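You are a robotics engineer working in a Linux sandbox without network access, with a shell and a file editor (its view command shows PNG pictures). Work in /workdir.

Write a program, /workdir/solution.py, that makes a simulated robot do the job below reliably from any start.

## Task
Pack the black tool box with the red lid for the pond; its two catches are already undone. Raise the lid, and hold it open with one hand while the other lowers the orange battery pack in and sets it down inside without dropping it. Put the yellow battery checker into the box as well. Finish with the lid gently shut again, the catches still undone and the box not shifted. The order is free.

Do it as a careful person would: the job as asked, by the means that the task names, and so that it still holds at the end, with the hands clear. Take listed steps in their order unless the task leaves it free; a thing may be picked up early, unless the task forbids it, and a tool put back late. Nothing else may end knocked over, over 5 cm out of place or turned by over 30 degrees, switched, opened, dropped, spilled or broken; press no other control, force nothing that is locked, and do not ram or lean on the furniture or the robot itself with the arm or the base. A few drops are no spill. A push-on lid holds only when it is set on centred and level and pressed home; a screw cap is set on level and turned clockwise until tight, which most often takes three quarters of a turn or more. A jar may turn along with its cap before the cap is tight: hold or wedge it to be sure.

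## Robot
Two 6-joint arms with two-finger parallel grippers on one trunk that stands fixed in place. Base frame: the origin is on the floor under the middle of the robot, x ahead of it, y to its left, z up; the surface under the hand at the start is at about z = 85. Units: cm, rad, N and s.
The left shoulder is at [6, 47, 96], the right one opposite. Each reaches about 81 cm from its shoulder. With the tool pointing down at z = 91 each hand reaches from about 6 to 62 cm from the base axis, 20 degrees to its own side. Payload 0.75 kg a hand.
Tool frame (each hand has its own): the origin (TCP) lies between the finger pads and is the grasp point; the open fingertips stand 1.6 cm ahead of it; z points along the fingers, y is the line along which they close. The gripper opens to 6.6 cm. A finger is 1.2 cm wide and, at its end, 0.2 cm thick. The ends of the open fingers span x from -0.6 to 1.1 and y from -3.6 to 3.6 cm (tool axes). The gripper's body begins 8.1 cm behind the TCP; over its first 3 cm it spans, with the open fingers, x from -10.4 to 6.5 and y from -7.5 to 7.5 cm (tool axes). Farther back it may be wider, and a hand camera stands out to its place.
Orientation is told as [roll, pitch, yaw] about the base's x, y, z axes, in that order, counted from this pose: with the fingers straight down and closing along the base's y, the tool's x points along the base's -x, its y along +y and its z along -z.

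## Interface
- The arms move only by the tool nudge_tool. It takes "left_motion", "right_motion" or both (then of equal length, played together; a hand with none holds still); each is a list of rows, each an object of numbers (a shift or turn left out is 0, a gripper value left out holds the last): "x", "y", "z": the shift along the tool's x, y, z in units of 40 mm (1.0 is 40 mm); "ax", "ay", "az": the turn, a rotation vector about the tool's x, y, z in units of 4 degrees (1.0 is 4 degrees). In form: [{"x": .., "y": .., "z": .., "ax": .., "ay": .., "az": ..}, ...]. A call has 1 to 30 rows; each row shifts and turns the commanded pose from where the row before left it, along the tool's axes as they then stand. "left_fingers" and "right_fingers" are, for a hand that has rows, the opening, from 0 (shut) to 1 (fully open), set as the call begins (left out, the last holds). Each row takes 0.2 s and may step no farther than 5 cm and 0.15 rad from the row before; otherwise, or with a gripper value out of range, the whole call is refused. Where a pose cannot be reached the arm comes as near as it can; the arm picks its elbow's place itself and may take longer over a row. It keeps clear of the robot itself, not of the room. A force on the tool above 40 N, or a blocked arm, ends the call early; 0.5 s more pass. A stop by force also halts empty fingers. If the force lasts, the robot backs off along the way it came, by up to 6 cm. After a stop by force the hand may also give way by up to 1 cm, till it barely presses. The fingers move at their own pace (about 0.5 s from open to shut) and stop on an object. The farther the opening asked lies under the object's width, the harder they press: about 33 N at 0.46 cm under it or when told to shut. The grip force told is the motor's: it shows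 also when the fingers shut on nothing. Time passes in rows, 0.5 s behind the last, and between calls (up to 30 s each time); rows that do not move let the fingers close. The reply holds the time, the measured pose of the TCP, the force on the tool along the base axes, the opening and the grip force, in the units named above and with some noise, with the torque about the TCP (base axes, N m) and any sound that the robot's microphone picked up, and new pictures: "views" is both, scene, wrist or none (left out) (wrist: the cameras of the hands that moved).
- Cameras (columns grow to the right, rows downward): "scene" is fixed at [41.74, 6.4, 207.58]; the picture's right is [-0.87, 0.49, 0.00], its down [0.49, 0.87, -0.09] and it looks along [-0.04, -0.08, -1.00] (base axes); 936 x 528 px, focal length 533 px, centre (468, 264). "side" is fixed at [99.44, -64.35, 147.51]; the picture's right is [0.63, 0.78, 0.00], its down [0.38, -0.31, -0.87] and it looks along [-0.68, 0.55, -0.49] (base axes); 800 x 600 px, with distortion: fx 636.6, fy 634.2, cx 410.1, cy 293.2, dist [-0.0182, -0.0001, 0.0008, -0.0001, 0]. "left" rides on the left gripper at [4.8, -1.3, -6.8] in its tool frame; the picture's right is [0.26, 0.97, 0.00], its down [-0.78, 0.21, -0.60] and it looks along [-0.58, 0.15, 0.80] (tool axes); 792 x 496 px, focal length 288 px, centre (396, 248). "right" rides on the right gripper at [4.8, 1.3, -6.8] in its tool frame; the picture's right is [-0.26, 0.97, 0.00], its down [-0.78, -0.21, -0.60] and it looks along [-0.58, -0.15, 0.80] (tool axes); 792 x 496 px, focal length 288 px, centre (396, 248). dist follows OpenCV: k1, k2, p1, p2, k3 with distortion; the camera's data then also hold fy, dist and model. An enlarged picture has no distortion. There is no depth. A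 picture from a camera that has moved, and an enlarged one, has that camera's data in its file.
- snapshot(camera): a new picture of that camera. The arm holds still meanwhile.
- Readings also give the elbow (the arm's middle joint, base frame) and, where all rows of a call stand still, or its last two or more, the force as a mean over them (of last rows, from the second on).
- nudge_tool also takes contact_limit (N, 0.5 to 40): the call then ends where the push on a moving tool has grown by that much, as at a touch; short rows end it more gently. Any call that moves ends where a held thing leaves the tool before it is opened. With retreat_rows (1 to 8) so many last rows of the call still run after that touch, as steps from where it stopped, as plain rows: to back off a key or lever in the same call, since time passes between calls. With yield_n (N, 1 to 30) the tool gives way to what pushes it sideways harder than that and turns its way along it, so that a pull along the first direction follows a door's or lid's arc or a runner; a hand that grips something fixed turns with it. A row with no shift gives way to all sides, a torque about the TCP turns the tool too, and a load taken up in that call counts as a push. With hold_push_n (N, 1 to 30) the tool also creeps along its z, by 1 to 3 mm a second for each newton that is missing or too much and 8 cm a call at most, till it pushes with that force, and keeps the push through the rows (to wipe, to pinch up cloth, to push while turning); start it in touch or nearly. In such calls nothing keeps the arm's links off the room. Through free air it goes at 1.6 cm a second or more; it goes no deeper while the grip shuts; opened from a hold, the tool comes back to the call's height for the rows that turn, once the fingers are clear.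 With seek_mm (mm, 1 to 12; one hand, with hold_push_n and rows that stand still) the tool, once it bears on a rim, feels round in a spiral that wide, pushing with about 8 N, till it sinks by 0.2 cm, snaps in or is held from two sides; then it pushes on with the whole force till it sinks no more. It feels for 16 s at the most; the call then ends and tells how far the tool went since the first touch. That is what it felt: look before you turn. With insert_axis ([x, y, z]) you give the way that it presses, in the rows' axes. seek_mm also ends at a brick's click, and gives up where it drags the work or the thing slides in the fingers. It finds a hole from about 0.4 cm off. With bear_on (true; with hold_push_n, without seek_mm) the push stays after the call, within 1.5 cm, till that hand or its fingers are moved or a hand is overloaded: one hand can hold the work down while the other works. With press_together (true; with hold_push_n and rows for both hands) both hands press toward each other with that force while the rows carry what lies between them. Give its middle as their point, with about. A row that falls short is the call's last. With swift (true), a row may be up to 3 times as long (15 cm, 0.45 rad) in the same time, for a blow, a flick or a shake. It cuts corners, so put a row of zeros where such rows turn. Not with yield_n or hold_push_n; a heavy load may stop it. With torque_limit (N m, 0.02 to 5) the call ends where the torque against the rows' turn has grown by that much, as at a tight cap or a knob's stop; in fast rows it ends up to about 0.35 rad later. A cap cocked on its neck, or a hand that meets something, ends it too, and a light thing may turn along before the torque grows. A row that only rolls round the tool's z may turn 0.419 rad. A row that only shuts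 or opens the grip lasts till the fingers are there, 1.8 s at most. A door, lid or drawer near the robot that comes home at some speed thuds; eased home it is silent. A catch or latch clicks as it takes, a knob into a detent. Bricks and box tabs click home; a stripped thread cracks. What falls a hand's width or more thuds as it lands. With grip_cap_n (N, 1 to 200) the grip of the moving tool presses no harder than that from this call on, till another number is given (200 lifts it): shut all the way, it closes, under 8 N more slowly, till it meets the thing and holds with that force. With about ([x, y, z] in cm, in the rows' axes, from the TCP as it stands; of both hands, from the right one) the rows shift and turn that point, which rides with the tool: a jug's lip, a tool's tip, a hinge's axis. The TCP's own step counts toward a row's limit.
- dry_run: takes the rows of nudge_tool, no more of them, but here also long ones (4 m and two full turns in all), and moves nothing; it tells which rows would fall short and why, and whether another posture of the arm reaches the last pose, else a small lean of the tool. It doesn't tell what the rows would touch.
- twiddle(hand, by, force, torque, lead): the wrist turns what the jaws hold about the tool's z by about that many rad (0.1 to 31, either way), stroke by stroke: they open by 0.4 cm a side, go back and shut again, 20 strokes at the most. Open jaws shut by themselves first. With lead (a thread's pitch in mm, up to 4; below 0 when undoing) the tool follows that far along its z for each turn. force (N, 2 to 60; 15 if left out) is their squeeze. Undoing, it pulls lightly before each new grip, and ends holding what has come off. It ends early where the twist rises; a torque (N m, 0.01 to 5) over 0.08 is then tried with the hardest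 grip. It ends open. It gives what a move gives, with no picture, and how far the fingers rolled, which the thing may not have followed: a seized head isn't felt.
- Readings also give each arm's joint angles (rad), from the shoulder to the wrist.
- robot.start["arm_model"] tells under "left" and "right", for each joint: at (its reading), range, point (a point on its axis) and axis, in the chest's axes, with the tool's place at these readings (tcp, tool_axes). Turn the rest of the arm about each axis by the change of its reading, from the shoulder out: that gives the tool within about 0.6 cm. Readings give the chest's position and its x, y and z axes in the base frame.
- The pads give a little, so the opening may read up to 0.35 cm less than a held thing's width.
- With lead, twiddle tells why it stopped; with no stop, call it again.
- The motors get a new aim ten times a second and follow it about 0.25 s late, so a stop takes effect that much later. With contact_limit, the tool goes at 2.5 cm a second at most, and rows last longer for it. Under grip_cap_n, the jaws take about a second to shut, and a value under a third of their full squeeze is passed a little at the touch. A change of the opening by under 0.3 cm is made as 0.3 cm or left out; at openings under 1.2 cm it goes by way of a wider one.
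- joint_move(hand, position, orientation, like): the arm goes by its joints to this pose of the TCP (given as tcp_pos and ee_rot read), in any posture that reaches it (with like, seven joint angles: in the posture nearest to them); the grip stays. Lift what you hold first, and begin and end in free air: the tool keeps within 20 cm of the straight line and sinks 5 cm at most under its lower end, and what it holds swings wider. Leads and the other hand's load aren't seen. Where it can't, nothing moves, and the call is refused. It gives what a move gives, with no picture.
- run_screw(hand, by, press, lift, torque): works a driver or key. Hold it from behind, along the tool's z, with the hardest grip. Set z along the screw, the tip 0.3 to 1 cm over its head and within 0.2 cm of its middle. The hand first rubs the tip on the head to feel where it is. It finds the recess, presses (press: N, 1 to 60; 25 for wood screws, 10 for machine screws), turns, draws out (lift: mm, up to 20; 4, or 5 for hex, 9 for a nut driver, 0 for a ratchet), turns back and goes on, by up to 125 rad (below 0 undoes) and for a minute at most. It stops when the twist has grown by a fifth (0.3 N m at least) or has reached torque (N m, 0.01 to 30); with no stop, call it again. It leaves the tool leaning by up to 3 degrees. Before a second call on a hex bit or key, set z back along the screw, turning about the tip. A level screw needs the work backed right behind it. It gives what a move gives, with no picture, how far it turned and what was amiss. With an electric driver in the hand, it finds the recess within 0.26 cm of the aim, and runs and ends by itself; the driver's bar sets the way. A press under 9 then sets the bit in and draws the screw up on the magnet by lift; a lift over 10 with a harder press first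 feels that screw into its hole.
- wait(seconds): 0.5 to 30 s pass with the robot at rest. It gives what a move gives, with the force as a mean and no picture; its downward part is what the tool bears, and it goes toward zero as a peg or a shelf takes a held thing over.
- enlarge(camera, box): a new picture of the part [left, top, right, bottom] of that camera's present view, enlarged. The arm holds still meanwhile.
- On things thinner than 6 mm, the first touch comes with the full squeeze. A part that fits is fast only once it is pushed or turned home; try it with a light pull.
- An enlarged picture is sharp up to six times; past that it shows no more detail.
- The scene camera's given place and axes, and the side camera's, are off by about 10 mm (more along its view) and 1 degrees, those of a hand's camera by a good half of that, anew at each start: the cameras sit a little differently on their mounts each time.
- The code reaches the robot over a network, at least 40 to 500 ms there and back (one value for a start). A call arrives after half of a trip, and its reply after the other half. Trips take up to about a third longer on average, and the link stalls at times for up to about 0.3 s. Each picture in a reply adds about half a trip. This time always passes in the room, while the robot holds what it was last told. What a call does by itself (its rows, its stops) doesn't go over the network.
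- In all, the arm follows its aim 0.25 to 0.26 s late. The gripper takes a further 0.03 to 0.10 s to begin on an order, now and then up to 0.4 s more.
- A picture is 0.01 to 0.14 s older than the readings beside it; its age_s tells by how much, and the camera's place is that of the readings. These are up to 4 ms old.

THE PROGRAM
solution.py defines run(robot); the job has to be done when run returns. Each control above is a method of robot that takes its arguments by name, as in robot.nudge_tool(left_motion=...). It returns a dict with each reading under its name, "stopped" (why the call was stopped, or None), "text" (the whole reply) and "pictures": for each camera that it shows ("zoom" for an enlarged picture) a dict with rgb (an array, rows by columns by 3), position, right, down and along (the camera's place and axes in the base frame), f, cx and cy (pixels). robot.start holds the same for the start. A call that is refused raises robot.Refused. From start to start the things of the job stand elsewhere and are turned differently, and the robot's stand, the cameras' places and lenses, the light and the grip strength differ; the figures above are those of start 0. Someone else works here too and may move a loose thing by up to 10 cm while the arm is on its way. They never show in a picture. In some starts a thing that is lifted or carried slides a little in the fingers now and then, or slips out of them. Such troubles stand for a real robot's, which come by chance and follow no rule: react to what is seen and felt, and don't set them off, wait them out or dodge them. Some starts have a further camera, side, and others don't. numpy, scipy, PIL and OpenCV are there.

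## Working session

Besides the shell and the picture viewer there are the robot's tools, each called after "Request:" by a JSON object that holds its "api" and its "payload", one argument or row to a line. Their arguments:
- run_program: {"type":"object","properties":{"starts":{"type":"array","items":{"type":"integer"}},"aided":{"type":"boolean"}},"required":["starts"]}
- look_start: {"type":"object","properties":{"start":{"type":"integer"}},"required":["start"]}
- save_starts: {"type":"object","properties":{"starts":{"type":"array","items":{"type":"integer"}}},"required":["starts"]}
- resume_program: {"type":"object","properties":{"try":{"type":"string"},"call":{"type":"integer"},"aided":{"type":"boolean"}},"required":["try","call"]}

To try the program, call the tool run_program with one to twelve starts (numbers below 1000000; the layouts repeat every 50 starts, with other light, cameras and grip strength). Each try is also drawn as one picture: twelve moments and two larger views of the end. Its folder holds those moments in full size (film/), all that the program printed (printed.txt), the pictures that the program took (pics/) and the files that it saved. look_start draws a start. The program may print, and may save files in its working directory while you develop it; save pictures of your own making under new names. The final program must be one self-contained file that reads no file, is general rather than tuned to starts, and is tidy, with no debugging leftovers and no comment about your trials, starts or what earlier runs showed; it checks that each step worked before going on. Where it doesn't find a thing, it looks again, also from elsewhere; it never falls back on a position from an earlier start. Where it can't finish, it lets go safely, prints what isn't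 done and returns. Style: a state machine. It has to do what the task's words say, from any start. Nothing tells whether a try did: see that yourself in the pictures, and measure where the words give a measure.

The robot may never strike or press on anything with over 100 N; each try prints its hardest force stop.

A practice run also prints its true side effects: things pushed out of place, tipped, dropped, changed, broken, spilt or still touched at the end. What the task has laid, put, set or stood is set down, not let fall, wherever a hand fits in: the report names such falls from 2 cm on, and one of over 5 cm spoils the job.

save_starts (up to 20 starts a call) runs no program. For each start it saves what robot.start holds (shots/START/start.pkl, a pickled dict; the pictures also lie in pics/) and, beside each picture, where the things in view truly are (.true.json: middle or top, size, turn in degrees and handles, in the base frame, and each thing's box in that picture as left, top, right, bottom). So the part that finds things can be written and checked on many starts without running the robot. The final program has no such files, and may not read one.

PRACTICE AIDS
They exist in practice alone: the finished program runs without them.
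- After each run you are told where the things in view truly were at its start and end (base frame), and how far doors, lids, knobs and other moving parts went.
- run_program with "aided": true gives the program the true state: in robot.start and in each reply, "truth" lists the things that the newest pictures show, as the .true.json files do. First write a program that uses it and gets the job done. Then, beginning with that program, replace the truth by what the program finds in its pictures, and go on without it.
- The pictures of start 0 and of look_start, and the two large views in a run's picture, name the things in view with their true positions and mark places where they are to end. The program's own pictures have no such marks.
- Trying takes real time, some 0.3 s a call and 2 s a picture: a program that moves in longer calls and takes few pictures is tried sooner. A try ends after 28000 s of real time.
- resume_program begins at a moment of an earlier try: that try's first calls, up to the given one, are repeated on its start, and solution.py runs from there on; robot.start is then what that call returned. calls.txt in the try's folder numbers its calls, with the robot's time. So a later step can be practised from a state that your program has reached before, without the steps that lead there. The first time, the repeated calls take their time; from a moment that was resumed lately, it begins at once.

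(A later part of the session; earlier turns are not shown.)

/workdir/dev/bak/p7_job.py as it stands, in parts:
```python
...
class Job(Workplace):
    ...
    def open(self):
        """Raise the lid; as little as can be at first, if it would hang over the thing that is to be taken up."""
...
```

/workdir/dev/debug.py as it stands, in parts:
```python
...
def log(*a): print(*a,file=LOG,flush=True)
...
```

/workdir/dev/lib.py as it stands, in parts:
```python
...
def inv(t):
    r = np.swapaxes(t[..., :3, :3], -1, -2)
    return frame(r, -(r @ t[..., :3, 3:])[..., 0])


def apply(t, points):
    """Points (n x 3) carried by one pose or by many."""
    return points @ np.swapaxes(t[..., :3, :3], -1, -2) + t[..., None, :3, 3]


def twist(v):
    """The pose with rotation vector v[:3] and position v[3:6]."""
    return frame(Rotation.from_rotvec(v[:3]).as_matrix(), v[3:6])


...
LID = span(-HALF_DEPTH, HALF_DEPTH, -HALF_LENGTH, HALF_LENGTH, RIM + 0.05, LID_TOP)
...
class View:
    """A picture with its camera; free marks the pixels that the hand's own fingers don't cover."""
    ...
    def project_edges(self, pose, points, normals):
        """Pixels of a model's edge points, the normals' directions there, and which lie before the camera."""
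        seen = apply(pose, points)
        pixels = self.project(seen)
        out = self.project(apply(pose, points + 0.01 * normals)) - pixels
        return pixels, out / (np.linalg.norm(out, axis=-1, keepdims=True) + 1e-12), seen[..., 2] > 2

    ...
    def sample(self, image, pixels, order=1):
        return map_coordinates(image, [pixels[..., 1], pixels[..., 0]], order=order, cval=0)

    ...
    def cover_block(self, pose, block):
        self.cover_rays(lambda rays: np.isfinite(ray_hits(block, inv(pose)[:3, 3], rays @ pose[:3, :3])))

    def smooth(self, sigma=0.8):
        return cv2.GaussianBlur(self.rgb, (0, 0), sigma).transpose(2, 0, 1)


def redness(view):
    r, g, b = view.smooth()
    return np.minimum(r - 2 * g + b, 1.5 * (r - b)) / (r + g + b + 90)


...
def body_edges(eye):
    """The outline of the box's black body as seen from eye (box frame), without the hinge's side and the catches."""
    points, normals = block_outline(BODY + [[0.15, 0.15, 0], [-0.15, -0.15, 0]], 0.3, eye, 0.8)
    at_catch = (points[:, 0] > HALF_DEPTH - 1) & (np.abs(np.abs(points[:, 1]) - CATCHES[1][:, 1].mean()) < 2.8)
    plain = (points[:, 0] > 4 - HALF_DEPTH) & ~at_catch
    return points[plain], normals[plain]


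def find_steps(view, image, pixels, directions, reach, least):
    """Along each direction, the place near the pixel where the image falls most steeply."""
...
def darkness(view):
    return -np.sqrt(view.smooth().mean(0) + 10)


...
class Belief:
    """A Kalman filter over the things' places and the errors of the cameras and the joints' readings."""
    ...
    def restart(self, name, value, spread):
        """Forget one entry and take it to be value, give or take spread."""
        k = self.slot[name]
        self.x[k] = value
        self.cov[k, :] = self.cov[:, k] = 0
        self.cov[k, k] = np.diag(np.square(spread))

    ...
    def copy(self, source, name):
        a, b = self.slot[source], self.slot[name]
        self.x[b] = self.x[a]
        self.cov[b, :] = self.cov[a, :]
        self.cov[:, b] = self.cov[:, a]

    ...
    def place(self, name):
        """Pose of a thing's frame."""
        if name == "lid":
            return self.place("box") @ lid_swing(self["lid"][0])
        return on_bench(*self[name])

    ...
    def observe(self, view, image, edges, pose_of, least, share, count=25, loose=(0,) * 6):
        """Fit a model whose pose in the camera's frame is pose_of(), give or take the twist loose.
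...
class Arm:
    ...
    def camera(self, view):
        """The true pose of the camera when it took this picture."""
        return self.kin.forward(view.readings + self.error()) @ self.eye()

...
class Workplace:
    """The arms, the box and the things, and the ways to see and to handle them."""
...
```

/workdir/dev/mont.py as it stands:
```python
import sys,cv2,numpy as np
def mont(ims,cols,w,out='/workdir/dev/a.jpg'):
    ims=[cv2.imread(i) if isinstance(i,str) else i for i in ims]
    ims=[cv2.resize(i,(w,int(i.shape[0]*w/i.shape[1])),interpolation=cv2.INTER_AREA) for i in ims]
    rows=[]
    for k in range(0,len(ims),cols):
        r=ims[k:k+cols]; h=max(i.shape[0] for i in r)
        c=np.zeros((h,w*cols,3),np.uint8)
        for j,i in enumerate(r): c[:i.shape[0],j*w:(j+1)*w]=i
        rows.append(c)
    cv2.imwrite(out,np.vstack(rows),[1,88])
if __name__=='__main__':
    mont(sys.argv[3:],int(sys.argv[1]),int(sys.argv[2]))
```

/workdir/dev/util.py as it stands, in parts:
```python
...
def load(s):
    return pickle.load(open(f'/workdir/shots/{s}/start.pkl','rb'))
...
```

Request:
{"api": "run_program", "payload": {
  "starts": [408,253,108,127,134,113],
  "aided": true
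}}

```text
start 408: the program ran to its end; ended at 435 s after 200 calls; force stops 0; side effects: none; picture: runs/026_start408/film.png
truly, at the start (base frame, cm): tool box lid middle [38.0, 8.4, 101.7], turned to -0.0 degrees (shut 0.0, open 105.0); radio battery pack middle [35.0, -26.3, 87.5], turned 66.0 degrees; tool box middle [38.2, 8.5, 91.1], turned 98.0 degrees; battery checker middle [30.4, 35.9, 86.5], turned 132.0 degrees; vice jaw middle [23.0, -67.0, 92.0], slid to 0.0 (shut 0.0, open 8.0); vice screw bar middle [15.5, -67.0, 89.6], turned to 0.0 degrees (shut 0.0, open 200.0); hull end cap middle [53.5, 55.0, 85.8], turned -90.0 degrees; right tool box catch middle [49.0, 21.2, 93.7], turned to 100.0 degrees (shut 0.0, open 100.0); brass nut middle [55.2, -54.6, 86.6], turned 2.0 degrees; deck hatch plate middle [55.0, -41.0, 85.3], turned -90.0 degrees; rudder push rod middle [64.6, 43.4, 95.9], slid to -0.0 (shut 0.0, open 0.7); steel parts dish middle [55.0, -58.0, 87.1], turned -90.0 degrees; brass nut middle [57.2, -55.0, 86.6], turned -90.0 degrees; rudder servo wheel middle [60.8, 29.3, 95.4], turned to 0.0 degrees (shut 0.0, open 45.0); tray power lead middle [56.2, 25.5, 92.1], turned to 0.0 degrees (shut 0.0, open -25.0); brass nut middle [58.4, -56.8, 86.6], turned -67.0 degrees
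truly, at the end (base frame, cm): tool box lid middle [39.0, 8.5, 101.7], turned to -0.0 degrees (shut 0.0, open 105.0); radio battery pack middle [35.8, 2.1, 87.9], turned 151.0 degrees; tool box middle [39.2, 8.5, 91.1], turned 98.0 degrees; battery checker middle [35.0, 14.5, 86.9], turned 39.0 degrees; vice jaw middle [23.0, -67.0, 92.0], slid to 0.0 (shut 0.0, open 8.0); vice screw bar middle [15.5, -67.0, 89.6], turned to 0.0 degrees (shut 0.0, open 200.0); hull end cap middle [53.5, 55.0, 85.8], turned -90.0 degrees; right tool box catch middle [49.9, 21.3, 93.7], turned to 100.0 degrees (shut 0.0, open 100.0); brass nut middle [55.2, -54.6, 86.6], turned 2.0 degrees; rudder push rod middle [64.6, 43.4, 95.9], slid to -0.0 (shut 0.0, open 0.7); deck hatch plate middle [55.0, -41.0, 85.3], turned -90.0 degrees; steel parts dish middle [55.0, -58.0, 87.1], turned -90.0 degrees; brass nut middle [57.2, -55.0, 86.6], turned -90.0 degrees; rudder servo wheel middle [60.8, 29.3, 95.4], turned to 0.0 degrees (shut 0.0, open 45.0); tray power lead middle [56.2, 25.5, 92.1], turned to 0.0 degrees (shut 0.0, open -25.0); brass nut middle [58.4, -56.8, 86.6], turned -67.0 degrees
truly, parts that move: tool box lid turns from 0 (shut) to 105 (open) degrees: -0 at the start, -0 to 89.8 on the way, -0 at the end; vice jaw slides from 0 (shut) to 80 (open) mm: 0 at the start, 0 to 0 on the way, 0 at the end; vice screw bar turns from 0 (shut) to 200 (open) degrees: 0 at the start, 0 to 0 on the way, 0 at the end; right tool box catch turns from 0 (shut) to 100 (open) degrees: 100 at the start, 100 to 100 on the way, 100 at the end; rudder push rod slides from 0 (shut) to 7 (open) mm: -0 at the start, -0 to -0 on the way, -0 at the end; rudder servo wheel turns from 0 (shut)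 to 45 (open) degrees: 0 at the start, 0 to 0 on the way, 0 at the end; tray power lead turns from 0 (shut) to -25 (open) degrees: 0 at the start, 0 to 0 on the way, 0 at the end; plane servo wheel turns from 0 (shut) to 45 (open) degrees: -0 at the start, -0 to -0 on the way, -0 at the end
The box is packed and shut.

start 253: the program ran to its end; ended at 539 s after 247 calls; force stops 0; side effects: none; picture: runs/026_start253/film.png
truly, at the start (base frame, cm): tool box lid middle [39.3, -1.6, 101.7], turned to -0.0 degrees (shut 0.0, open 105.0); radio battery pack middle [45.1, -35.7, 87.5], turned -10.0 degrees; tool box middle [39.5, -1.6, 91.1], turned 85.0 degrees; battery checker middle [42.9, 29.5, 86.5], turned -114.0 degrees; vice jaw middle [23.0, -67.0, 92.0], slid to 0.0 (shut 0.0, open 8.0); vice screw bar middle [15.5, -67.0, 89.6], turned to 0.0 degrees (shut 0.0, open 200.0); hull end cap middle [53.5, 55.0, 85.8], turned -90.0 degrees; brass nut middle [55.2, -54.6, 86.6], turned 2.0 degrees; deck hatch plate middle [55.0, -41.0, 85.3], turned -90.0 degrees; rudder push rod middle [64.6, 43.4, 95.9], slid to -0.0 (shut 0.0, open 0.7); steel parts dish middle [55.0, -58.0, 87.1], turned -90.0 degrees; brass nut middle [57.2, -55.0, 86.6], turned -90.0 degrees; rudder servo wheel middle [60.8, 29.3, 95.4], turned to 0.0 degrees (shut 0.0, open 45.0); tray power lead middle [56.2, 25.5, 92.1], turned to 0.0 degrees (shut 0.0, open -25.0); brass nut middle [58.4, -56.8, 86.6], turned -67.0 degrees; brass nut middle [58.0, -59.1, 86.6], turned -21.0 degrees
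truly, at the end (base frame, cm): tool box lid middle [39.9, -1.9, 101.7], turned to -0.0 degrees (shut 0.0, open 105.0); radio battery pack middle [35.6, -7.7, 87.9], turned 123.0 degrees; tool box middle [40.1, -1.9, 91.1], turned 85.0 degrees; battery checker middle [37.6, 5.0, 86.9], turned -133.0 degrees; vice jaw middle [23.0, -67.0, 92.0], slid to 0.0 (shut 0.0, open 8.0); vice screw bar middle [15.5, -67.0, 89.6], turned to 0.0 degrees (shut 0.0, open 200.0); hull end cap middle [53.5, 55.0, 85.8], turned -90.0 degrees; brass nut middle [55.2, -54.6, 86.6], turned 2.0 degrees; rudder push rod middle [64.6, 43.4, 95.9], slid to -0.0 (shut 0.0, open 0.7); deck hatch plate middle [55.0, -41.0, 85.3], turned -90.0 degrees; steel parts dish middle [55.0, -58.0, 87.1], turned -90.0 degrees; rudder servo wheel middle [60.8, 29.3, 95.4], turned to 0.0 degrees (shut 0.0, open 45.0); brass nut middle [57.2, -55.0, 86.6], turned -90.0 degrees; tray power lead middle [56.2, 25.5, 92.1], turned to 0.0 degrees (shut 0.0, open -25.0); plane servo wheel middle [63.2, 30.7, 95.3], turned to -0.0 degrees (shut 0.0, open 45.0); brass nut middle [58.4, -56.8, 86.6], turned -67.0 degrees
truly, parts that move: tool box lid turns from 0 (shut) to 105 (open) degrees: -0 at the start, -0 to 100.7 on the way, -0 at the end; vice jaw slides from 0 (shut) to 80 (open) mm: 0 at the start, 0 to 0 on the way, 0 at the end; vice screw bar turns from 0 (shut) to 200 (open) degrees: 0 at the start, 0 to 0 on the way, 0 at the end; rudder push rod slides from 0 (shut) to 7 (open) mm: -0 at the start, -0 to -0 on the way, -0 at the end; rudder servo wheel turns from 0 (shut) to 45 (open) degrees: 0 at the start, 0 to 0 on the way, 0 at the end; tray power lead turns from 0 (shut) to -25 (open)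 degrees: 0 at the start, 0 to 0 on the way, 0 at the end; port drive shaft turns from 0 (shut) to 360 (open) degrees: -0 at the start, -0 to -0 on the way, -0 at the end; right tool box catch turns from 0 (shut) to 100 (open) degrees: 100 at the start, 100 to 100 on the way, 100 at the end
The box is packed and shut.

start 108: the program ran to its end; ended at 446 s after 279 calls; force stops 0; side effects: none; picture: runs/026_start108/film.png
truly, at the start (base frame, cm): tool box lid middle [38.0, 8.4, 101.7], turned to -0.0 degrees (shut 0.0, open 105.0); radio battery pack middle [35.0, -26.3, 87.5], turned 66.0 degrees; tool box middle [38.2, 8.5, 91.1], turned 98.0 degrees; battery checker middle [30.4, 35.9, 86.5], turned 132.0 degrees; vice jaw middle [23.0, -67.0, 92.0], slid to 0.0 (shut 0.0, open 8.0); vice screw bar middle [15.5, -67.0, 89.6], turned to 0.0 degrees (shut 0.0, open 200.0); hull end cap middle [53.5, 55.0, 85.8], turned -90.0 degrees; right tool box catch middle [49.0, 21.2, 93.7], turned to 100.0 degrees (shut 0.0, open 100.0); brass nut middle [55.2, -54.6, 86.6], turned 2.0 degrees; deck hatch plate middle [55.0, -41.0, 85.3], turned -90.0 degrees; rudder push rod middle [64.6, 43.4, 95.9], slid to -0.0 (shut 0.0, open 0.7); steel parts dish middle [55.0, -58.0, 87.1], turned -90.0 degrees; brass nut middle [57.2, -55.0, 86.6], turned -90.0 degrees; rudder servo wheel middle [60.8, 29.3, 95.4], turned to 0.0 degrees (shut 0.0, open 45.0); tray power lead middle [56.2, 25.5, 92.1], turned to 0.0 degrees (shut 0.0, open -25.0); brass nut middle [58.4, -56.8, 86.6], turned -67.0 degrees
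truly, at the end (base frame, cm): tool box lid middle [37.8, 8.4, 101.7], turned to -0.0 degrees (shut 0.0, open 105.0); radio battery pack middle [35.6, 0.8, 87.9], turned 129.0 degrees; tool box middle [38.0, 8.5, 91.1], turned 98.0 degrees; battery checker middle [33.9, 13.8, 86.9], turned 39.0 degrees; vice jaw middle [23.0, -67.0, 92.0], slid to 0.0 (shut 0.0, open 8.0); vice screw bar middle [15.5, -67.0, 89.6], turned to 0.0 degrees (shut 0.0, open 200.0); right tool box catch middle [48.7, 21.3, 93.7], turned to 100.0 degrees (shut 0.0, open 100.0); brass nut middle [55.2, -54.6, 86.6], turned 2.0 degrees; hull end cap middle [53.5, 55.0, 85.8], turned -90.0 degrees; deck hatch plate middle [55.0, -41.0, 85.3], turned -90.0 degrees; steel parts dish middle [55.0, -58.0, 87.1], turned -90.0 degrees; rudder push rod middle [64.6, 43.4, 95.9], slid to -0.0 (shut 0.0, open 0.7); brass nut middle [57.2, -55.0, 86.6], turned -90.0 degrees; rudder servo wheel middle [60.8, 29.3, 95.4], turned to 0.0 degrees (shut 0.0, open 45.0); tray power lead middle [56.2, 25.5, 92.1], turned to 0.0 degrees (shut 0.0, open -25.0); brass nut middle [58.4, -56.8, 86.6], turned -67.0 degrees
truly, parts that move: tool box lid turns from 0 (shut) to 105 (open) degrees: -0 at the start, -0 to 92.3 on the way, -0 at the end; vice jaw slides from 0 (shut) to 80 (open) mm: 0 at the start, 0 to 0 on the way, 0 at the end; vice screw bar turns from 0 (shut) to 200 (open) degrees: 0 at the start, 0 to 0 on the way, 0 at the end; right tool box catch turns from 0 (shut) to 100 (open) degrees: 100 at the start, 100 to 100 on the way, 100 at the end; rudder push rod slides from 0 (shut) to 7 (open) mm: -0 at the start, -0 to -0 on the way, -0 at the end; rudder servo wheel turns from 0 (shut)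 to 45 (open) degrees: 0 at the start, 0 to 0 on the way, 0 at the end; tray power lead turns from 0 (shut) to -25 (open) degrees: 0 at the start, 0 to 0 on the way, 0 at the end; plane servo wheel turns from 0 (shut) to 45 (open) degrees: -0 at the start, -0 to -0 on the way, -0 at the end
The box is packed and shut.

start 127: the program ran to its end; ended at 415 s after 248 calls; force stops 0; side effects: none; picture: runs/026_start127/film.png
truly, at the start (base frame, cm): tool box lid middle [38.4, -2.4, 101.7], turned to -0.0 degrees (shut 0.0, open 105.0); radio battery pack middle [35.2, -34.2, 87.5], turned 63.0 degrees; tool box middle [38.6, -2.4, 91.1], turned 84.0 degrees; battery checker middle [36.7, 35.0, 86.5], turned -9.0 degrees; vice jaw middle [23.0, -67.0, 92.0], slid to 0.0 (shut 0.0, open 8.0); vice screw bar middle [15.5, -67.0, 89.6], turned to 0.0 degrees (shut 0.0, open 200.0); hull end cap middle [53.5, 55.0, 85.8], turned -90.0 degrees; brass nut middle [55.2, -54.6, 86.6], turned 2.0 degrees; deck hatch plate middle [55.0, -41.0, 85.3], turned -90.0 degrees; rudder push rod middle [64.6, 43.4, 95.9], slid to -0.0 (shut 0.0, open 0.7); steel parts dish middle [55.0, -58.0, 87.1], turned -90.0 degrees; brass nut middle [57.2, -55.0, 86.6], turned -90.0 degrees; rudder servo wheel middle [60.8, 29.3, 95.4], turned to 0.0 degrees (shut 0.0, open 45.0); tray power lead middle [56.2, 25.5, 92.1], turned to 0.0 degrees (shut 0.0, open -25.0); brass nut middle [58.4, -56.8, 86.6], turned -67.0 degrees; port drive shaft middle [65.2, 49.6, 92.8], turned to -0.0 degrees (shut 0.0, open 360.0)
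truly, at the end (base frame, cm): tool box lid middle [38.7, -2.6, 101.7], turned to -0.0 degrees (shut 0.0, open 105.0); radio battery pack middle [33.8, -7.3, 87.9], turned 127.0 degrees; tool box middle [38.9, -2.7, 91.1], turned 84.0 degrees; battery checker middle [37.4, 4.6, 86.9], turned -135.0 degrees; vice jaw middle [23.0, -67.0, 92.0], slid to 0.0 (shut 0.0, open 8.0); vice screw bar middle [15.5, -67.0, 89.6], turned to 0.0 degrees (shut 0.0, open 200.0); hull end cap middle [53.5, 55.0, 85.8], turned -90.0 degrees; brass nut middle [55.2, -54.6, 86.6], turned 2.0 degrees; rudder push rod middle [64.6, 43.4, 95.9], slid to -0.0 (shut 0.0, open 0.7); deck hatch plate middle [55.0, -41.0, 85.3], turned -90.0 degrees; steel parts dish middle [55.0, -58.0, 87.1], turned -90.0 degrees; brass nut middle [57.2, -55.0, 86.6], turned -90.0 degrees; rudder servo wheel middle [60.8, 29.3, 95.4], turned to 0.0 degrees (shut 0.0, open 45.0); tray power lead middle [56.2, 25.5, 92.1], turned to 0.0 degrees (shut 0.0, open -25.0); brass nut middle [58.4, -56.8, 86.6], turned -67.0 degrees; port drive shaft middle [65.2, 49.6, 92.8], turned to -0.0 degrees (shut 0.0, open 360.0)
truly, parts that move: tool box lid turns from 0 (shut) to 105 (open) degrees: -0 at the start, -0 to 100.4 on the way, -0 at the end; vice jaw slides from 0 (shut) to 80 (open) mm: 0 at the start, 0 to 0 on the way, 0 at the end; vice screw bar turns from 0 (shut) to 200 (open) degrees: 0 at the start, 0 to 0 on the way, 0 at the end; rudder push rod slides from 0 (shut) to 7 (open) mm: -0 at the start, -0 to -0 on the way, -0 at the end; rudder servo wheel turns from 0 (shut) to 45 (open) degrees: 0 at the start, 0 to 0 on the way, 0 at the end; tray power lead turns from 0 (shut) to -25 (open)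 degrees: 0 at the start, 0 to 0 on the way, 0 at the end; port drive shaft turns from 0 (shut) to 360 (open) degrees: -0 at the start, -0 to -0 on the way, -0 at the end; right tool box catch turns from 0 (shut) to 100 (open) degrees: 100 at the start, 100 to 100 on the way, 100 at the end
The box is packed and shut.

start 134: the program ran to its end; ended at 457 s after 223 calls; force stops 0; side effects: none; picture: runs/026_start134/film.png
truly, at the start (base frame, cm): tool box lid middle [43.7, -3.9, 101.7], turned to -0.0 degrees (shut 0.0, open 105.0); radio battery pack middle [50.5, -33.7, 87.5], turned -13.0 degrees; tool box middle [43.9, -4.0, 91.1], turned 80.0 degrees; battery checker middle [42.2, 24.1, 86.5], turned 155.0 degrees; vice jaw middle [28.0, -67.0, 92.0], slid to 0.0 (shut 0.0, open 8.0); vice screw bar middle [20.5, -67.0, 89.6], turned to 0.0 degrees (shut 0.0, open 200.0); hull end cap middle [58.5, 55.0, 85.8], turned -90.0 degrees; brass nut middle [60.2, -54.6, 86.6], turned 2.0 degrees; deck hatch plate middle [60.0, -41.0, 85.3], turned -90.0 degrees; steel parts dish middle [60.0, -58.0, 87.1], turned -90.0 degrees; left tool box catch middle [54.2, -17.1, 93.7], turned to 100.0 degrees (shut 0.0, open 100.0); brass nut middle [62.2, -55.0, 86.6], turned -90.0 degrees; rudder push rod middle [69.6, 43.4, 95.9], slid to -0.0 (shut 0.0, open 0.7); tray power lead middle [61.2, 25.5, 92.1], turned to 0.0 degrees (shut 0.0, open -25.0); rudder servo wheel middle [65.8, 29.3, 95.4], turned to 0.0 degrees (shut 0.0, open 45.0)
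truly, at the end (base frame, cm): tool box lid middle [43.8, -3.8, 101.7], turned to -0.0 degrees (shut 0.0, open 105.0); radio battery pack middle [40.6, -12.3, 87.9], turned -43.0 degrees; tool box middle [44.0, -3.9, 91.1], turned 81.0 degrees; battery checker middle [42.3, 2.9, 86.9], turned 49.0 degrees; vice jaw middle [28.0, -67.0, 92.0], slid to 0.0 (shut 0.0, open 8.0); vice screw bar middle [20.5, -67.0, 89.6], turned to 0.0 degrees (shut 0.0, open 200.0); hull end cap middle [58.5, 55.0, 85.8], turned -90.0 degrees; brass nut middle [60.2, -54.6, 86.6], turned 2.0 degrees; deck hatch plate middle [60.0, -41.0, 85.3], turned -90.0 degrees; steel parts dish middle [60.0, -58.0, 87.1], turned -90.0 degrees; brass nut middle [62.2, -55.0, 86.6], turned -90.0 degrees; left tool box catch middle [54.4, -16.9, 93.7], turned to 100.0 degrees (shut 0.0, open 100.0)
truly, parts that move: tool box lid turns from 0 (shut) to 105 (open) degrees: -0 at the start, -0 to 101.5 on the way, -0 at the end; vice jaw slides from 0 (shut) to 80 (open) mm: 0 at the start, 0 to 0 on the way, 0 at the end; vice screw bar turns from 0 (shut) to 200 (open) degrees: 0 at the start, 0 to 0 on the way, 0 at the end; left tool box catch turns from 0 (shut) to 100 (open) degrees: 100 at the start, 100 to 100 on the way, 100 at the end; rudder push rod slides from 0 (shut) to 7 (open) mm: -0 at the start, -0 to -0 on the way, -0 at the end; tray power lead turns from 0 (shut) to -25 (open) degrees: 0 at the start, 0 to 0 on the way, 0 at the end; rudder servo wheel turns from 0 (shut) to 45 (open) degrees: 0 at the start, 0 to 0 on the way, 0 at the end; right tool box catch turns from 0 (shut) to 100 (open) degrees: 100 at the start, 100 to 100 on the way, 100 at the end
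Setback: the checker isn't where it was
The box is packed and shut.

start 113: the program ran to its end; ended at 517 s after 278 calls; force stops 0; side effects: none; picture: runs/026_start113/film.png
truly, at the start (base frame, cm): tool box lid middle [39.4, -18.1, 101.7], turned to -0.0 degrees (shut 0.0, open 105.0); radio battery pack middle [44.6, -41.8, 87.5], turned -137.0 degrees; tool box middle [39.4, -17.9, 91.1], turned 174.0 degrees; battery checker middle [31.7, 18.9, 86.5], turned 120.0 degrees; vice jaw middle [23.0, -72.0, 92.0], slid to 0.0 (shut 0.0, open 8.0); hull end cap middle [53.5, 50.0, 85.8], turned -90.0 degrees; vice screw bar middle [15.5, -72.0, 89.6], turned to 0.0 degrees (shut 0.0, open 200.0); deck hatch plate middle [55.0, -46.0, 85.3], turned -90.0 degrees; brass nut middle [55.2, -59.6, 86.6], turned 2.0 degrees; rudder push rod middle [64.6, 38.4, 95.9], slid to -0.0 (shut 0.0, open 0.7); steel parts dish middle [55.0, -63.0, 87.1], turned -90.0 degrees; brass nut middle [57.2, -60.0, 86.6], turned -90.0 degrees; port drive shaft middle [65.2, 44.6, 92.8], turned to -0.0 degrees (shut 0.0, open 360.0); brass nut middle [58.4, -61.8, 86.6], turned -67.0 degrees; rudder servo wheel middle [60.8, 24.3, 95.4], turned to 0.0 degrees (shut 0.0, open 45.0); plane push rod middle [67.8, 38.3, 95.8], slid to -0.0 (shut 0.0, open 0.7)
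truly, at the end (base frame, cm): tool box lid middle [39.4, -18.4, 101.7], turned to -0.0 degrees (shut 0.0, open 105.0); radio battery pack middle [25.9, -23.6, 87.9], turned -131.0 degrees; tool box middle [39.4, -18.2, 91.1], turned 172.0 degrees; battery checker middle [39.1, -21.0, 86.9], turned 118.0 degrees; vice jaw middle [23.0, -72.0, 92.0], slid to 0.0 (shut 0.0, open 8.0); vice screw bar middle [15.5, -72.0, 89.6], turned to 0.0 degrees (shut 0.0, open 200.0); hull end cap middle [53.5, 50.0, 85.8], turned -90.0 degrees; deck hatch plate middle [55.0, -46.0, 85.3], turned -90.0 degrees; brass nut middle [55.2, -59.6, 86.6], turned 2.0 degrees; steel parts dish middle [55.0, -63.0, 87.1], turned -90.0 degrees; brass nut middle [57.2, -60.0, 86.6], turned -90.0 degrees; rudder push rod middle [64.6, 38.4, 95.9], slid to -0.0 (shut 0.0, open 0.7); brass nut middle [58.4, -61.8, 86.6], turned -67.0 degrees; brass nut middle [58.0, -64.1, 86.6], turned -21.0 degrees; brass nut middle [57.6, -66.0, 86.6], turned -44.0 degrees; rudder servo wheel middle [60.8, 24.3, 95.4], turned to 0.0 degrees (shut 0.0, open 45.0)
truly, parts that move: tool box lid turns from 0 (shut) to 105 (open) degrees: -0 at the start, -0 to 99.7 on the way, -0 at the end; vice jaw slides from 0 (shut) to 80 (open) mm: 0 at the start, 0 to 0 on the way, 0 at the end; vice screw bar turns from 0 (shut) to 200 (open) degrees: 0 at the start, 0 to 0 on the way, 0 at the end; rudder push rod slides from 0 (shut) to 7 (open) mm: -0 at the start, -0 to -0 on the way, -0 at the end; port drive shaft turns from 0 (shut) to 360 (open) degrees: -0 at the start, -0 to -0 on the way, -0 at the end; rudder servo wheel turns from 0 (shut) to 45 (open) degrees: 0 at the start, 0 to 0 on the way, 0 at the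 end; plane push rod slides from 0 (shut) to 7 (open) mm: -0 at the start, -0 to -0 on the way, -0 at the end; right tool box catch turns from 0 (shut) to 100 (open) degrees: 100 at the start, 100 to 100 on the way, 100 at the end
Setback: the lid isn't held open
The box is packed and shut.
```

```bash
cd /workdir/dev && python3 summ.py 026; grep -v "^ *fit\|PARK\|TEXT\|see_\|stow plan" ../runs/026_start408/log.txt | cut -c1-150 | tail -12; echo; grep -B22 -A14 "setback" ../runs/026_start113/log.txt | grep -v "PARK\|TEXT\|stow plan"| cut -c1-150
```

```text
026_start108 | W#29, l+bar, p↓85.2@78(t0), r+bar, c↓85.1@92(t0) | maxshift 1.6 liderr 4.7 end -0.0 -0.21 0.1 0.6 badfits 1 body 27 / 39 calls 279 pics 97 real 652 cpu 41 | The box is packed and shut.
026_start113 | r+bar, DRAW9, p↓103.2@-0(t4), r+bar, W#139, p↓85.9@87(t0), !#190 the lid isn't held open, c↓85.9@77(t3), DRAW-9.0 | maxshift 12.1 liderr 7.1 end -0.0 0.01 -0.33 -1.1 badfits 10 body 23 / 35 calls 278 pics 103 real 782 cpu 78 | The box is packed and shut.
026_start127 | r+bar, c↓85.2@100(t0), l+bar, p↓85.8@82(t0) | maxshift 0.5 liderr 1.5 end -0.0 0.19 -0.3 -0.6 badfits 0 body 32 / 33 calls 248 pics 83 real 628 cpu 37 | The box is packed and shut.
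026_start134 | r+bar, MV71, !#76 the checker isn't where it was, c↓85.2@99(t0), l+front, p↓85.4@100(t2), r+bar | maxshift 0.3 liderr 0.8 end -0.0 0.12 0.1 0.6 badfits 0 body 33 / 33 calls 223 pics 78 real 686 cpu 47 | The box is packed and shut.
026_start253 | r+bar, c↓85.5@98(t0), l+bar, p↓85.8@77(t0) | maxshift 0.7 liderr 1.4 end -0.0 0.59 -0.3 -0.6 badfits 0 body 33 / 33 calls 247 pics 84 real 768 cpu 38 | The box is packed and shut.
026_start408 | l+bar, p↓85.2@89(t0), r+front, c↓85.4@90(t0), l+bar | maxshift 1.0 liderr 3.0 end -0.0 0.99 0.2 0.6 badfits 0 body 27 / 33 calls 200 pics 72 real 646 cpu 41 | The box is packed and shut.
#139 leave z 85.36 checker bel [32.78 13.87] -141 true [33.4, 14.2, 86.9] 39.0 tilt 0 foot 85.4 [lid 89.8 shift [-0.7 -0.2] 0.0]
#148 choose shut  [lid 89.8 shift [-0.7 -0.2] 0.0]
#157 pinch l+bar w 1.78 err [-0.    0.02  0.07] [lid 89.8 shift [-0.7 -0.3] 0.0]
#161 unpinch r+front bel lid 89.6 shift [-0.74 -0.27] -0.1 [lid 89.8 shift [-0.7 -0.2] 0.0]
#169 turn_lid l+bar 69 w 1.76 bel lid 65.1 shift [-0.82 -0.23] -0.1 [lid 65.7 shift [-0.7 -0.2] 0.0]
#173 turn_lid l+bar 48 w 1.8 bel lid 43.9 shift [-0.98 -0.03] -0.3 [lid 44.4 shift [-0.79 -0.  ] -0.6]
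#179 turn_lid l+bar 28 w 1.8 bel lid 25.2 shift [-0.75 -0.17] -0.4 [lid 24.6 shift [-0.59 -0.2 ] -0.6]
#185 turn_lid l+bar 7 w 1.8 bel lid 6.0 shift [0.25 0.01] -0.2 [lid 5.8 shift [0.3 0.1] 0.0]
#192 ease_home l+bar w 1.8 bel lid 0.3 shift [0.89 0.08] 0.3 [lid 0.6 shift [0.9 0.1] 0.0]
#197 unpinch l+bar bel lid -3.0 shift [1.18 0.03] 0.2 [lid -0.0 shift [0.99 0.2 ] 0.6]
#200 shut bel lid 0.1 shift [0.94 0.09] 0.2 [lid -0.0 shift [0.99 0.2 ] 0.6]
calls 200 pics 72 real 646 cpu 41

      fit 175 True 78 0.78 [-0.   0.  -0.5] [ 0.   0.1 -0. ] BODY
      fit 175 False 55 0.4 [0.1 1.4 0. ] [-0.3  0.  -0.3] 
      fit 176 True 73 0.73 [-0. -0. -0.] [-0.  -0.1  0. ] BODY
      fit 176 False 49 0.35 [ 0.   0.1 -0. ] [-0.  0. -0.] 
#176 turn_lid r+bar 90 w 1.78 bel lid 88.6 shift [-0.03  0.01] -0.4 [lid 95.7 shift [ 0.   11.09] -0.6]
      fit 178 True 93 0.97 [-0.   0.  -0.7] [0.2 0.  0.1] 
#178 see_thing True h2.2 L0.0 checker bel [31.8  18.45] 119 true [31.7, 18.9, 86.5] 120.0 tilt 0 foot 85.0 [lid 93.4 shift [ 0.   10.69] -0.6]
      fit 181 True 83 0.86 [ 0.1 -0.1 -0.6] [ 0.1 -0.  -0. ] 
#181 see_thing True h2.2 L0.0 checker bel [31.85 18.45] 119 true [31.7, 18.9, 86.5] 120.0 tilt 0 foot 85.0 [lid 93.1 shift [ 0.   10.59] -0.6]
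      fit 185 True 56 0.8 [ 3.8 -0.  -0. ] [ 0.   0.1 -0.3] 
#185 see_load [-0.15 -0.25] 0 true tilt 0 [lid 92.8 shift [ 0.   10.49] -0.6]
      fit 188 True 53 0.76 [ 3.7 -1.  -0.5] [0.  0.1 0. ] 
#188 see_load [-0.16 -0.21] 1 true tilt 1 [lid 92.6 shift [ 0.   10.49] -0.6]
#188 pick True left tilt 31 w 5.19 checker bel [-0.16 -0.21] 1 true [30.5, 21.4, 94.3] 120.0 tilt 1 foot 92.7 [lid 92.6 shift [ 0.   10.49] -0.6]
      fit 189 True 76 0.76 [-0.   0.   0.1] [-0.7 -0.  -0. ] BODY
      fit 189 False 54 0.39 [0.1 0.7 0. ] [-0.1  0.  -0.1] 
      fit 189 True 76 0.76 [-0.   0.   0.1] [-0.7 -0.  -0. ] BODY
      fit 189 False 54 0.39 [0.1 3.1 0. ] [-0.7  0.  -0.6] 
      fit 190 True 73 0.73 [ 0.  -0.   0.1] [-0.6 -0.1  0. ] BODY
      fit 190 False 49 0.35 [0.1 0.8 0. ] [-0.2  0.  -0.2] 
#190 setback the lid isn't held open -> recover [lid 92.6 shift [ 0.   10.49] -0.6]
      fit 192 True 74 0.74 [-0.  0.  0.] [-0.1  0.  -0. ] BODY
      fit 192 True 57 0.41 [ 0.1  9.5 -0. ] [-2.1  0.  -1.8] 
      fit 192 True 74 0.74 [-0.  0.  0.] [-0.1  0.  -0. ] BODY
      fit 192 True 57 0.41 [ 0.   9.5 -0. ] [-2.1  0.  -1.8] 
#192 recover choose state 679 bel lid 85.7 shift [-0.06 -0.55] -0.3 [lid 92.6 shift [ 0.   10.49] -0.6]
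#192 choose raise_lid checker left r+bar 80 [lid 92.6 shift [ 0.   10.49] -0.6]
      fit 197 True 69 0.69 [-0.   0.   0.5] [ 2.7  0.  -0. ] BODY
      fit 197 True 113 0.82 [-0.4 -2.4  0. ] [0.5 0.2 0.1] 
      fit 197 True 77 0.77 [-0.   0.  -0.1] [ 1.1  0.  -0. ] BODY
      fit 197 False 55 0.4 [ 0.  -6.4  0. ] [1.4 0.  1.2] 
```

```bash
cd /workdir/dev && ls ../runs/026_start113/ | grep "fit_1[789]" | tr '\n' ' '; python3 mont.py 2 760 $(ls ../runs/026_start113/fit_176_* ../runs/026_start113/fit_190_* | head -4); grep "turn_lid\|ease\|unpinch" ../runs/026_start113/log.txt | cut -c1-130 | sed -n '8,22p'; grep "turn_lid\|ease\|unpinch" ../runs/026_start108/log.txt | cut -c1-130 | sed -n '1,30p'
```

```text
fit_171_41.jpg fit_175_42.jpg fit_176_43.jpg fit_189_44.jpg fit_189_45.jpg fit_189_46.jpg fit_189_47.jpg fit_190_48.jpg fit_192_49.jpg fit_192_50.jpg fit_192_51.jpg fit_192_52.jpg fit_197_53.jpg fit_198_54.jpg fit_198_55.jpg #127 turn_lid r+bar 20 w 1.78 bel lid 19.2 shift [-0.09  0.11] 0.4 [lid 20.1 shift [-0.1  9.1] 0.0]
#132 turn_lid r+bar 40 w 1.78 bel lid 41.6 shift [-0.07  0.32] 0.3 [lid 41.2 shift [-0.1  9. ] 0.0]
#136 turn_lid r+bar 60 w 1.78 bel lid 60.5 shift [-0.11  0.18] 0.3 [lid 60.5 shift [-0.1  8.9] 0.0]
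#140 turn_lid r+bar 80 w 1.78 bel lid 72.4 shift [-0.2  -2.84] 0.6 [lid 79.4 shift [-0.1   8.51] 0.6]
#145 turn_lid r+bar 80 w 1.76 bel lid 80.5 shift [-0.05 -0.1 ] -0.3 [lid 87.1 shift [ 0.1  10.99] -0.6]
#176 turn_lid r+bar 90 w 1.78 bel lid 88.6 shift [-0.03  0.01] -0.4 [lid 95.7 shift [ 0.   11.09] -0.6]
#198 turn_lid r+bar 80 w 1.76 bel lid 93.7 shift [0.17 3.18] 0.0 [lid 93.7 shift [ 0.2  12.09] -0.6]
#204 turn_lid r+bar 80 w 1.69 bel lid 78.4 shift [-0.14 -0.35] 0.4 [lid 78.5 shift [0.  8.5] 0.0]
#238 turn_lid r+bar 56 w 1.62 bel lid 51.4 shift [-0.08 -0.97] -0.1 [lid 50.8 shift [0.   7.69] -0.6]
#243 turn_lid r+bar 33 w 1.62 bel lid 30.7 shift [-0.05 -0.47] -0.4 [lid 31.2 shift [-0.1   8.39] -0.6]
#248 turn_lid r+bar 10 w 1.62 bel lid 11.8 shift [0.03 0.26] -0.4 [lid 12.0 shift [0.   9.29] -0.6]
#253 turn_lid r+bar 7 w 1.61 bel lid 6.6 shift [ 0.05 -0.37] -0.6 [lid 6.7 shift [0.11 6.37] -1.1]
#256 turn_lid r+bar 7 w 1.6 bel lid 7.0 shift [ 0.01 -0.09] -0.6 [lid 7.1 shift [0.11 4.37] -1.1]
#259 turn_lid r+bar 7 w 1.6 bel lid 7.5 shift [0.07 0.1 ] -0.8 [lid 7.6 shift [0.11 2.37] -1.1]
#262 turn_lid r+bar 7 w 1.6 bel lid 7.5 shift [0.01 0.06] -0.8 [lid 7.6 shift [0.01 0.07] -1.1]
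#43 turn_lid l+bar 20 w 1.77 bel lid 20.8 shift [-0.3  -0.03] 0.3 [lid 20.0 shift [0. 0.] 0.0]
#48 turn_lid l+bar 40 w 1.77 bel lid 37.9 shift [-0.2  -0.05] 0.3 [lid 39.1 shift [0.1 0. ] 0.0]
#55 turn_lid l+bar 60 w 1.8 bel lid 57.7 shift [-0.1 -0.1] 0.2 [lid 60.1 shift [ 0.  -0.1] 0.0]
#61 turn_lid l+bar 80 w 1.89 bel lid 76.7 shift [-0.97 -0.2 ] 0.1 [lid 77.0 shift [-1.  -0.2] 0.0]
#109 turn_lid l+bar 54 w 1.92 bel lid 48.2 shift [-1.16 -0.03] -0.4 [lid 48.5 shift [-0.99 -0.  ] -0.6]
#115 turn_lid l+bar 30 w 1.98 bel lid 27.2 shift [-0.29 -0.14] -1.2 [lid 26.5 shift [-0.27 -0.11] -1.1]
#121 turn_lid l+bar 7 w 2.01 bel lid 6.0 shift [0.21 0.08] -0.6 [lid 6.0 shift [0.21 0.2 ] -0.6]
#128 ease_home l+bar w 2.04 bel lid -3.8 shift [ 0.56 -0.01] -0.4 [lid -0.0 shift [0.21 0.1 ] -0.6]
#133 unpinch l+bar bel lid -4.6 shift [ 0.62 -0.03] -0.4 [lid -0.0 shift [0.21 0.1 ] -0.6]
#155 turn_lid r+bar 19 w 1.83 bel lid 23.9 shift [-1.07  0.18] 0.3 [lid 23.7 shift [-0.8  0.2] 0.0]
#161 turn_lid r+bar 43 w 1.8 bel lid 37.2 shift [-0.78 -0.08] 1.3 [lid 38.4 shift [-0.45  0.01] 1.7]
#168 turn_lid r+bar 66 w 1.86 bel lid 60.5 shift [-0.78  0.06] 1.4 [lid 61.8 shift [-0.63  0.11] 1.1]
#175 turn_lid r+bar 90 w 1.95 bel lid 85.0 shift [-1.6   0.23] 0.2 [lid 85.2 shift [-1.6  0.2] 0.0]
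#180 turn_lid r+bar 90 w 1.95 bel lid 90.3 shift [0.47 0.37] 1.6 [lid 90.5 shift [0.45 0.41] 1.7]
#185 turn_lid r+bar 90 w 1.89 bel lid 92.1 shift [0.52 0.5 ] 1.4 [lid 92.2 shift [0.47 0.41] 1.1]
#230 turn_lid r+bar 71 w 1.86 bel lid 73.6 shift [0.35 0.56] 1.4 [lid 73.8 shift [0.37 0.51] 1.1]
#237 turn_lid r+bar 50 w 1.83 bel lid 52.3 shift [0.2  0.41] 1.5 [lid 52.5 shift [0.37 0.41] 1.1]
#244 turn_lid r+bar 28 w 1.86 bel lid 26.7 shift [-0.31 -0.21] 1.4 [lid 26.6 shift [-0.03 -0.19] 1.1]
#250 turn_lid r+bar 7 w 1.89 bel lid 2.7 shift [-0.32 -0.  ] 1.1 [lid 3.6 shift [-0.33  0.01] 1.1]
#255 turn_lid r+bar 7 w 1.92 bel lid 3.7 shift [-0.61  0.04] 0.8 [lid 5.4 shift [-0.71  0.  ] 0.6]
#260 turn_lid r+bar 7 w 1.89 bel lid 7.6 shift [-0.33  0.24] 0.7 [lid 9.8 shift [-0.11  0.2 ] 0.6]
#270 ease_home r+bar w 1.92 bel lid -4.3 shift [0.15 0.17] 0.5 [lid -0.0 shift [-0.21  0.1 ] 0.6]
#275 unpinch r+bar bel lid -4.7 shift [0.18 0.18] 0.6 [lid -0.0 shift [-0.21  0.1 ] 0.6]
```

View /workdir/dev/a.jpg

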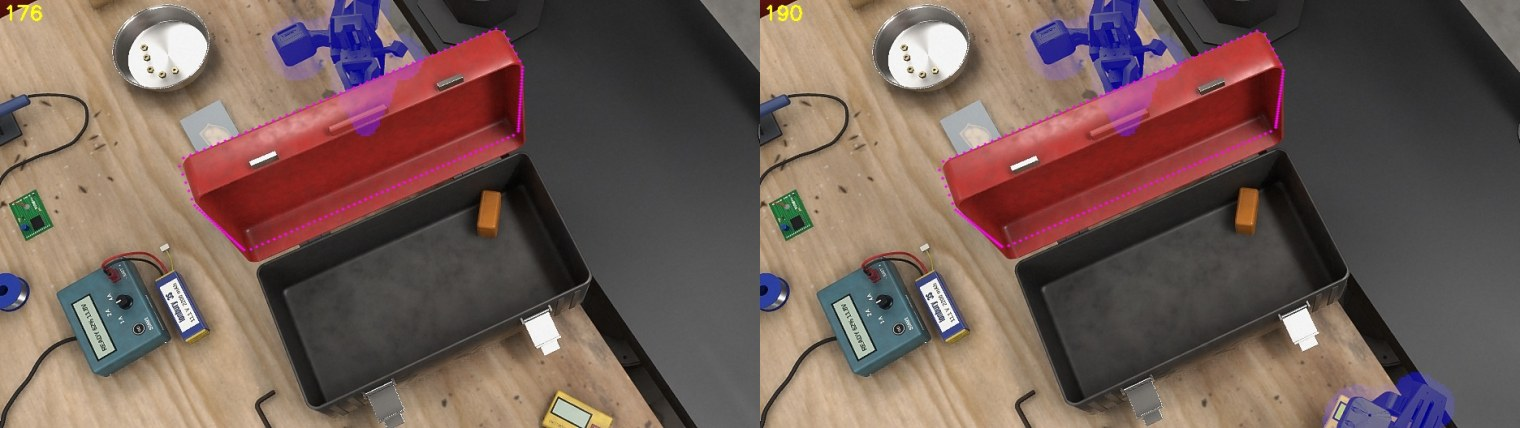

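```bash
cd /workdir/dev && cat > an24.py <<'E'
# whole-scene pictures with truth, from aided dev runs (pics + film frames are not masked)
from lib import *
import glob,pickle,re,json,os
from PIL import Image
def pic(p):
    j=json.load(open(p[:-4]+'.json')); j['rgb']=np.array(Image.open(p).convert('RGB')); return j
out=[]
for d in sorted(glob.glob('../runs/0[12]*')):
    if int(d[8:11])<16 or not os.path.exists(d+'/log.txt'): continue
    L=open(d+'/log.txt').read().split('\n'); T={}; st=None
    for l in L:
        m=re.match(r'#\d+ survey box .*true \[(.*?)\]',l)
        if m and st is None: st=np.array(m.group(1).split(),float)
        m=re.match(r'#(\d+) .*\[lid (\S+) shift \[(.*?)\] (\S+)\]',l)
        if m: T[int(m.group(1))]=np.array([*map(float,m.group(3).split()),np.radians(float(m.group(4))),np.radians(float(m.group(2)))])
    calls=[l.split() for l in open(d+'/calls.txt')]; ns=[int(c[0]) for c in calls if c[3] in('snapshot','enlarge')]
    P=sorted(p for p in glob.glob(d+'/pics/*.png') if not os.path.basename(p).startswith('000'))
    if len(P)!=len(ns) or st is None: print('skip',d,len(P),len(ns)); continue
    b=Belief(); b.restart('box',st,[.05,.05,.006]); v=View(pic(P[1])); v.camera=lambda: v.pose@twist(b['scene'])
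    if not b.observe(v,redness(v),lid_edges,lambda: inv(v.camera())@b.place('lid'),0.03,0.4).good: print('nocal',d); continue
    got=[]
    for n,p in zip(ns,P):
        t=T.get(n+1 if n+1 in ns and n+1 in T else n)
        if p.endswith('scene.png') and t is not None and t[3]>.7: got.append((p,t))
    for p in sorted(glob.glob(d+'/film/*.png')):
        s=float(p.split('_')[-1][:-5]); n=min(calls,key=lambda c:abs(float(c[1])-s)); n=int(n[0])
        lo=[k for k in T if k<=n]; hi=[k for k in T if k>=n]
        if lo and hi and T[max(lo)][3]>.7 and np.abs((T[max(lo)]-T[min(hi)])*[1,1,15,15]).max()<.25: got.append((p,T[max(lo)]))
    for p,t in got[::max(1,len(got)//(8 if d[8:11]=='026' else 2))]: out.append(dict(p=p,j=P[0][:-4]+'.json',x=b.x,cov=b.cov,tru=np.append(b['box']+t[:3],t[3])))
    if d[8:]=='026_start408':
        for p,t in (('185',[33.85,5.82,5.1,86.3]),('190',[33.9,5.8,5.1,86.9]),('203',[36.33,2.85,-7.3,86.1]),('215',[38.32,7,.5,86.6])):
            out.append(dict(p=f'../runs/023_start408/pics/{p}_scene.png',j=P[0][:-4]+'.json',x=b.x,cov=b.cov,tru=np.array(t)*[1,1,np.pi/180,np.pi/180]))
pickle.dump(out,open('wholes.pkl','wb')); print(len(out),sum('film' in o['p'] for o in out),{Image.open(o['p']).size for o in out})
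E
python3 an24.py; cat > an25.py <<'E'
from lib import *
import pickle,json
from PIL import Image
np.set_printoptions(suppress=True,precision=2,linewidth=190)
O=pickle.load(open('wholes.pkl','rb'))
def setup(o):
    w=Workplace.__new__(Workplace); b=w.belief=Belief(); b.x,b.cov=o['x'].copy(),o['cov'].copy()
    j=json.load(open(o['j'])); j['rgb']=np.array(Image.open(o['p']).convert('RGB')); v=View(j); v.camera=lambda: v.pose@twist(b['scene'])
    b['box'][:]=o['tru'][:3]; b['lid'][:]=o['tru'][3]
    return w,b,v
Workplace.hold=True
def cold(v):
    r,g,b=v.smooth(); return (b-r)/(r+g+b+45)
if __name__=='__main__':
  res={}
  for o in O:
    w,b,v=setup(o); v.cover_block(inv(v.camera())@b.place('lid'),LID+[[-1],[1]])
    pose=inv(v.camera())@b.place('box'); p,n=body_edges(inv(pose)[:3,3]); px,out,ah=v.project_edges(pose,p,n)
    for nm,im,least in (('dark',darkness(v),1.0),('cold',cold(v),.03)):
      off,found,free=find_steps(v,im,px,out,12,least); cm=off*apply(pose,p)[:,2]/v.f
      fall=v.sample(im,px-1.5*out)-v.sample(im,px+1.5*out)
      for name,sel in dict(front_top=(p[:,0]>9.6)&(p[:,2]>12),front_foot=(p[:,0]>9.6)&(p[:,2]<.4),end_top=(abs(p[:,1])>19.5)&(p[:,2]>12),end_foot=(abs(p[:,1])>19.5)&(p[:,2]<.4)).items():
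        if (sel&free).sum()>5: res.setdefault((name,nm),[]).append((np.median(cm[sel&free]),((abs(cm)<.45)&sel&found&free).sum()/(sel&free).sum(),np.median(fall[sel&free])/least))
  for k,r in sorted(res.items()): r=np.array(r); print(k,len(r),'off',np.percentile(r[:,0],[5,50,95]),'share',np.percentile(r[:,1],[5,25,50]),'fall',np.percentile(r[:,2],[5,50]))
E
python3 an25.py
```

```text
171 106 {(936, 528), (640, 400)}
('end_foot', 'cold') 5 off [-0.49 -0.17  1.53] share [0. 0. 0.] fall [0.01 0.05]
('end_foot', 'dark') 5 off [-1.01 -0.92  0.72] share [0. 0. 0.] fall [-0.07  0.03]
('end_top', 'cold') 165 off [-0.8   0.08  0.51] share [0.   0.   0.06] fall [-0.05  0.01]
('end_top', 'dark') 165 off [-0.89 -0.06  0.57] share [0.   0.03 0.11] fall [-0.05  0.04]
('front_foot', 'cold') 113 off [-1.32 -0.39  0.81] share [0. 0. 0.] fall [-0.15  0.  ]
('front_foot', 'dark') 113 off [-1.94 -0.62  0.57] share [0.   0.   0.06] fall [-0.08  0.  ]
('front_top', 'cold') 39 off [-0.82  0.01  0.49] share [0.   0.07 0.19] fall [-0.03  0.33]
('front_top', 'dark') 39 off [-1.48 -0.05  0.12] share [0.03 0.07 0.31] fall [-0.2   0.45]
```

```bash
cd /workdir/dev && python3 - <<'E'
s=open('an24.py').read()
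i,j=s.index("    for p in sorted(glob.glob(d+'/film"),s.index("    for p,t in got[")
s=s[:i]+s[j:]; s=s.replace("(8 if d[8:11]=='026' else 2)","(12 if d[8:11]=='026' else 2)")
open('an24.py','w').write(s)
E
python3 an24.py; python3 an25.py
```

```text
66 0 {(936, 528)}
('end_foot', 'cold') 3 off [-0.2  -0.17 -0.13] share [0.27 0.5  0.79] fall [0.19 1.48]
('end_foot', 'dark') 3 off [-0.85 -0.28 -0.14] share [0.02 0.11 0.21] fall [0.1  0.58]
('end_top', 'cold') 60 off [-0.06  0.13  0.25] share [0.5  0.74 1.  ] fall [0.46 1.66]
('end_top', 'dark') 60 off [-0.17 -0.05  0.13] share [0.65 0.95 0.97] fall [1.64 3.16]
('front_foot', 'cold') 43 off [-1.04 -0.75 -0.18] share [0.03 0.09 0.12] fall [0.32 0.52]
('front_foot', 'dark') 43 off [-1.63 -0.22  0.26] share [0.06 0.26 0.38] fall [0.64 0.88]
('front_top', 'cold') 19 off [-0.3   0.06  0.21] share [0.67 0.83 1.  ] fall [0.74 1.51]
('front_top', 'dark') 19 off [-0.52 -0.01  0.06] share [0.14 0.9  0.94] fall [0.56 4.17]
```

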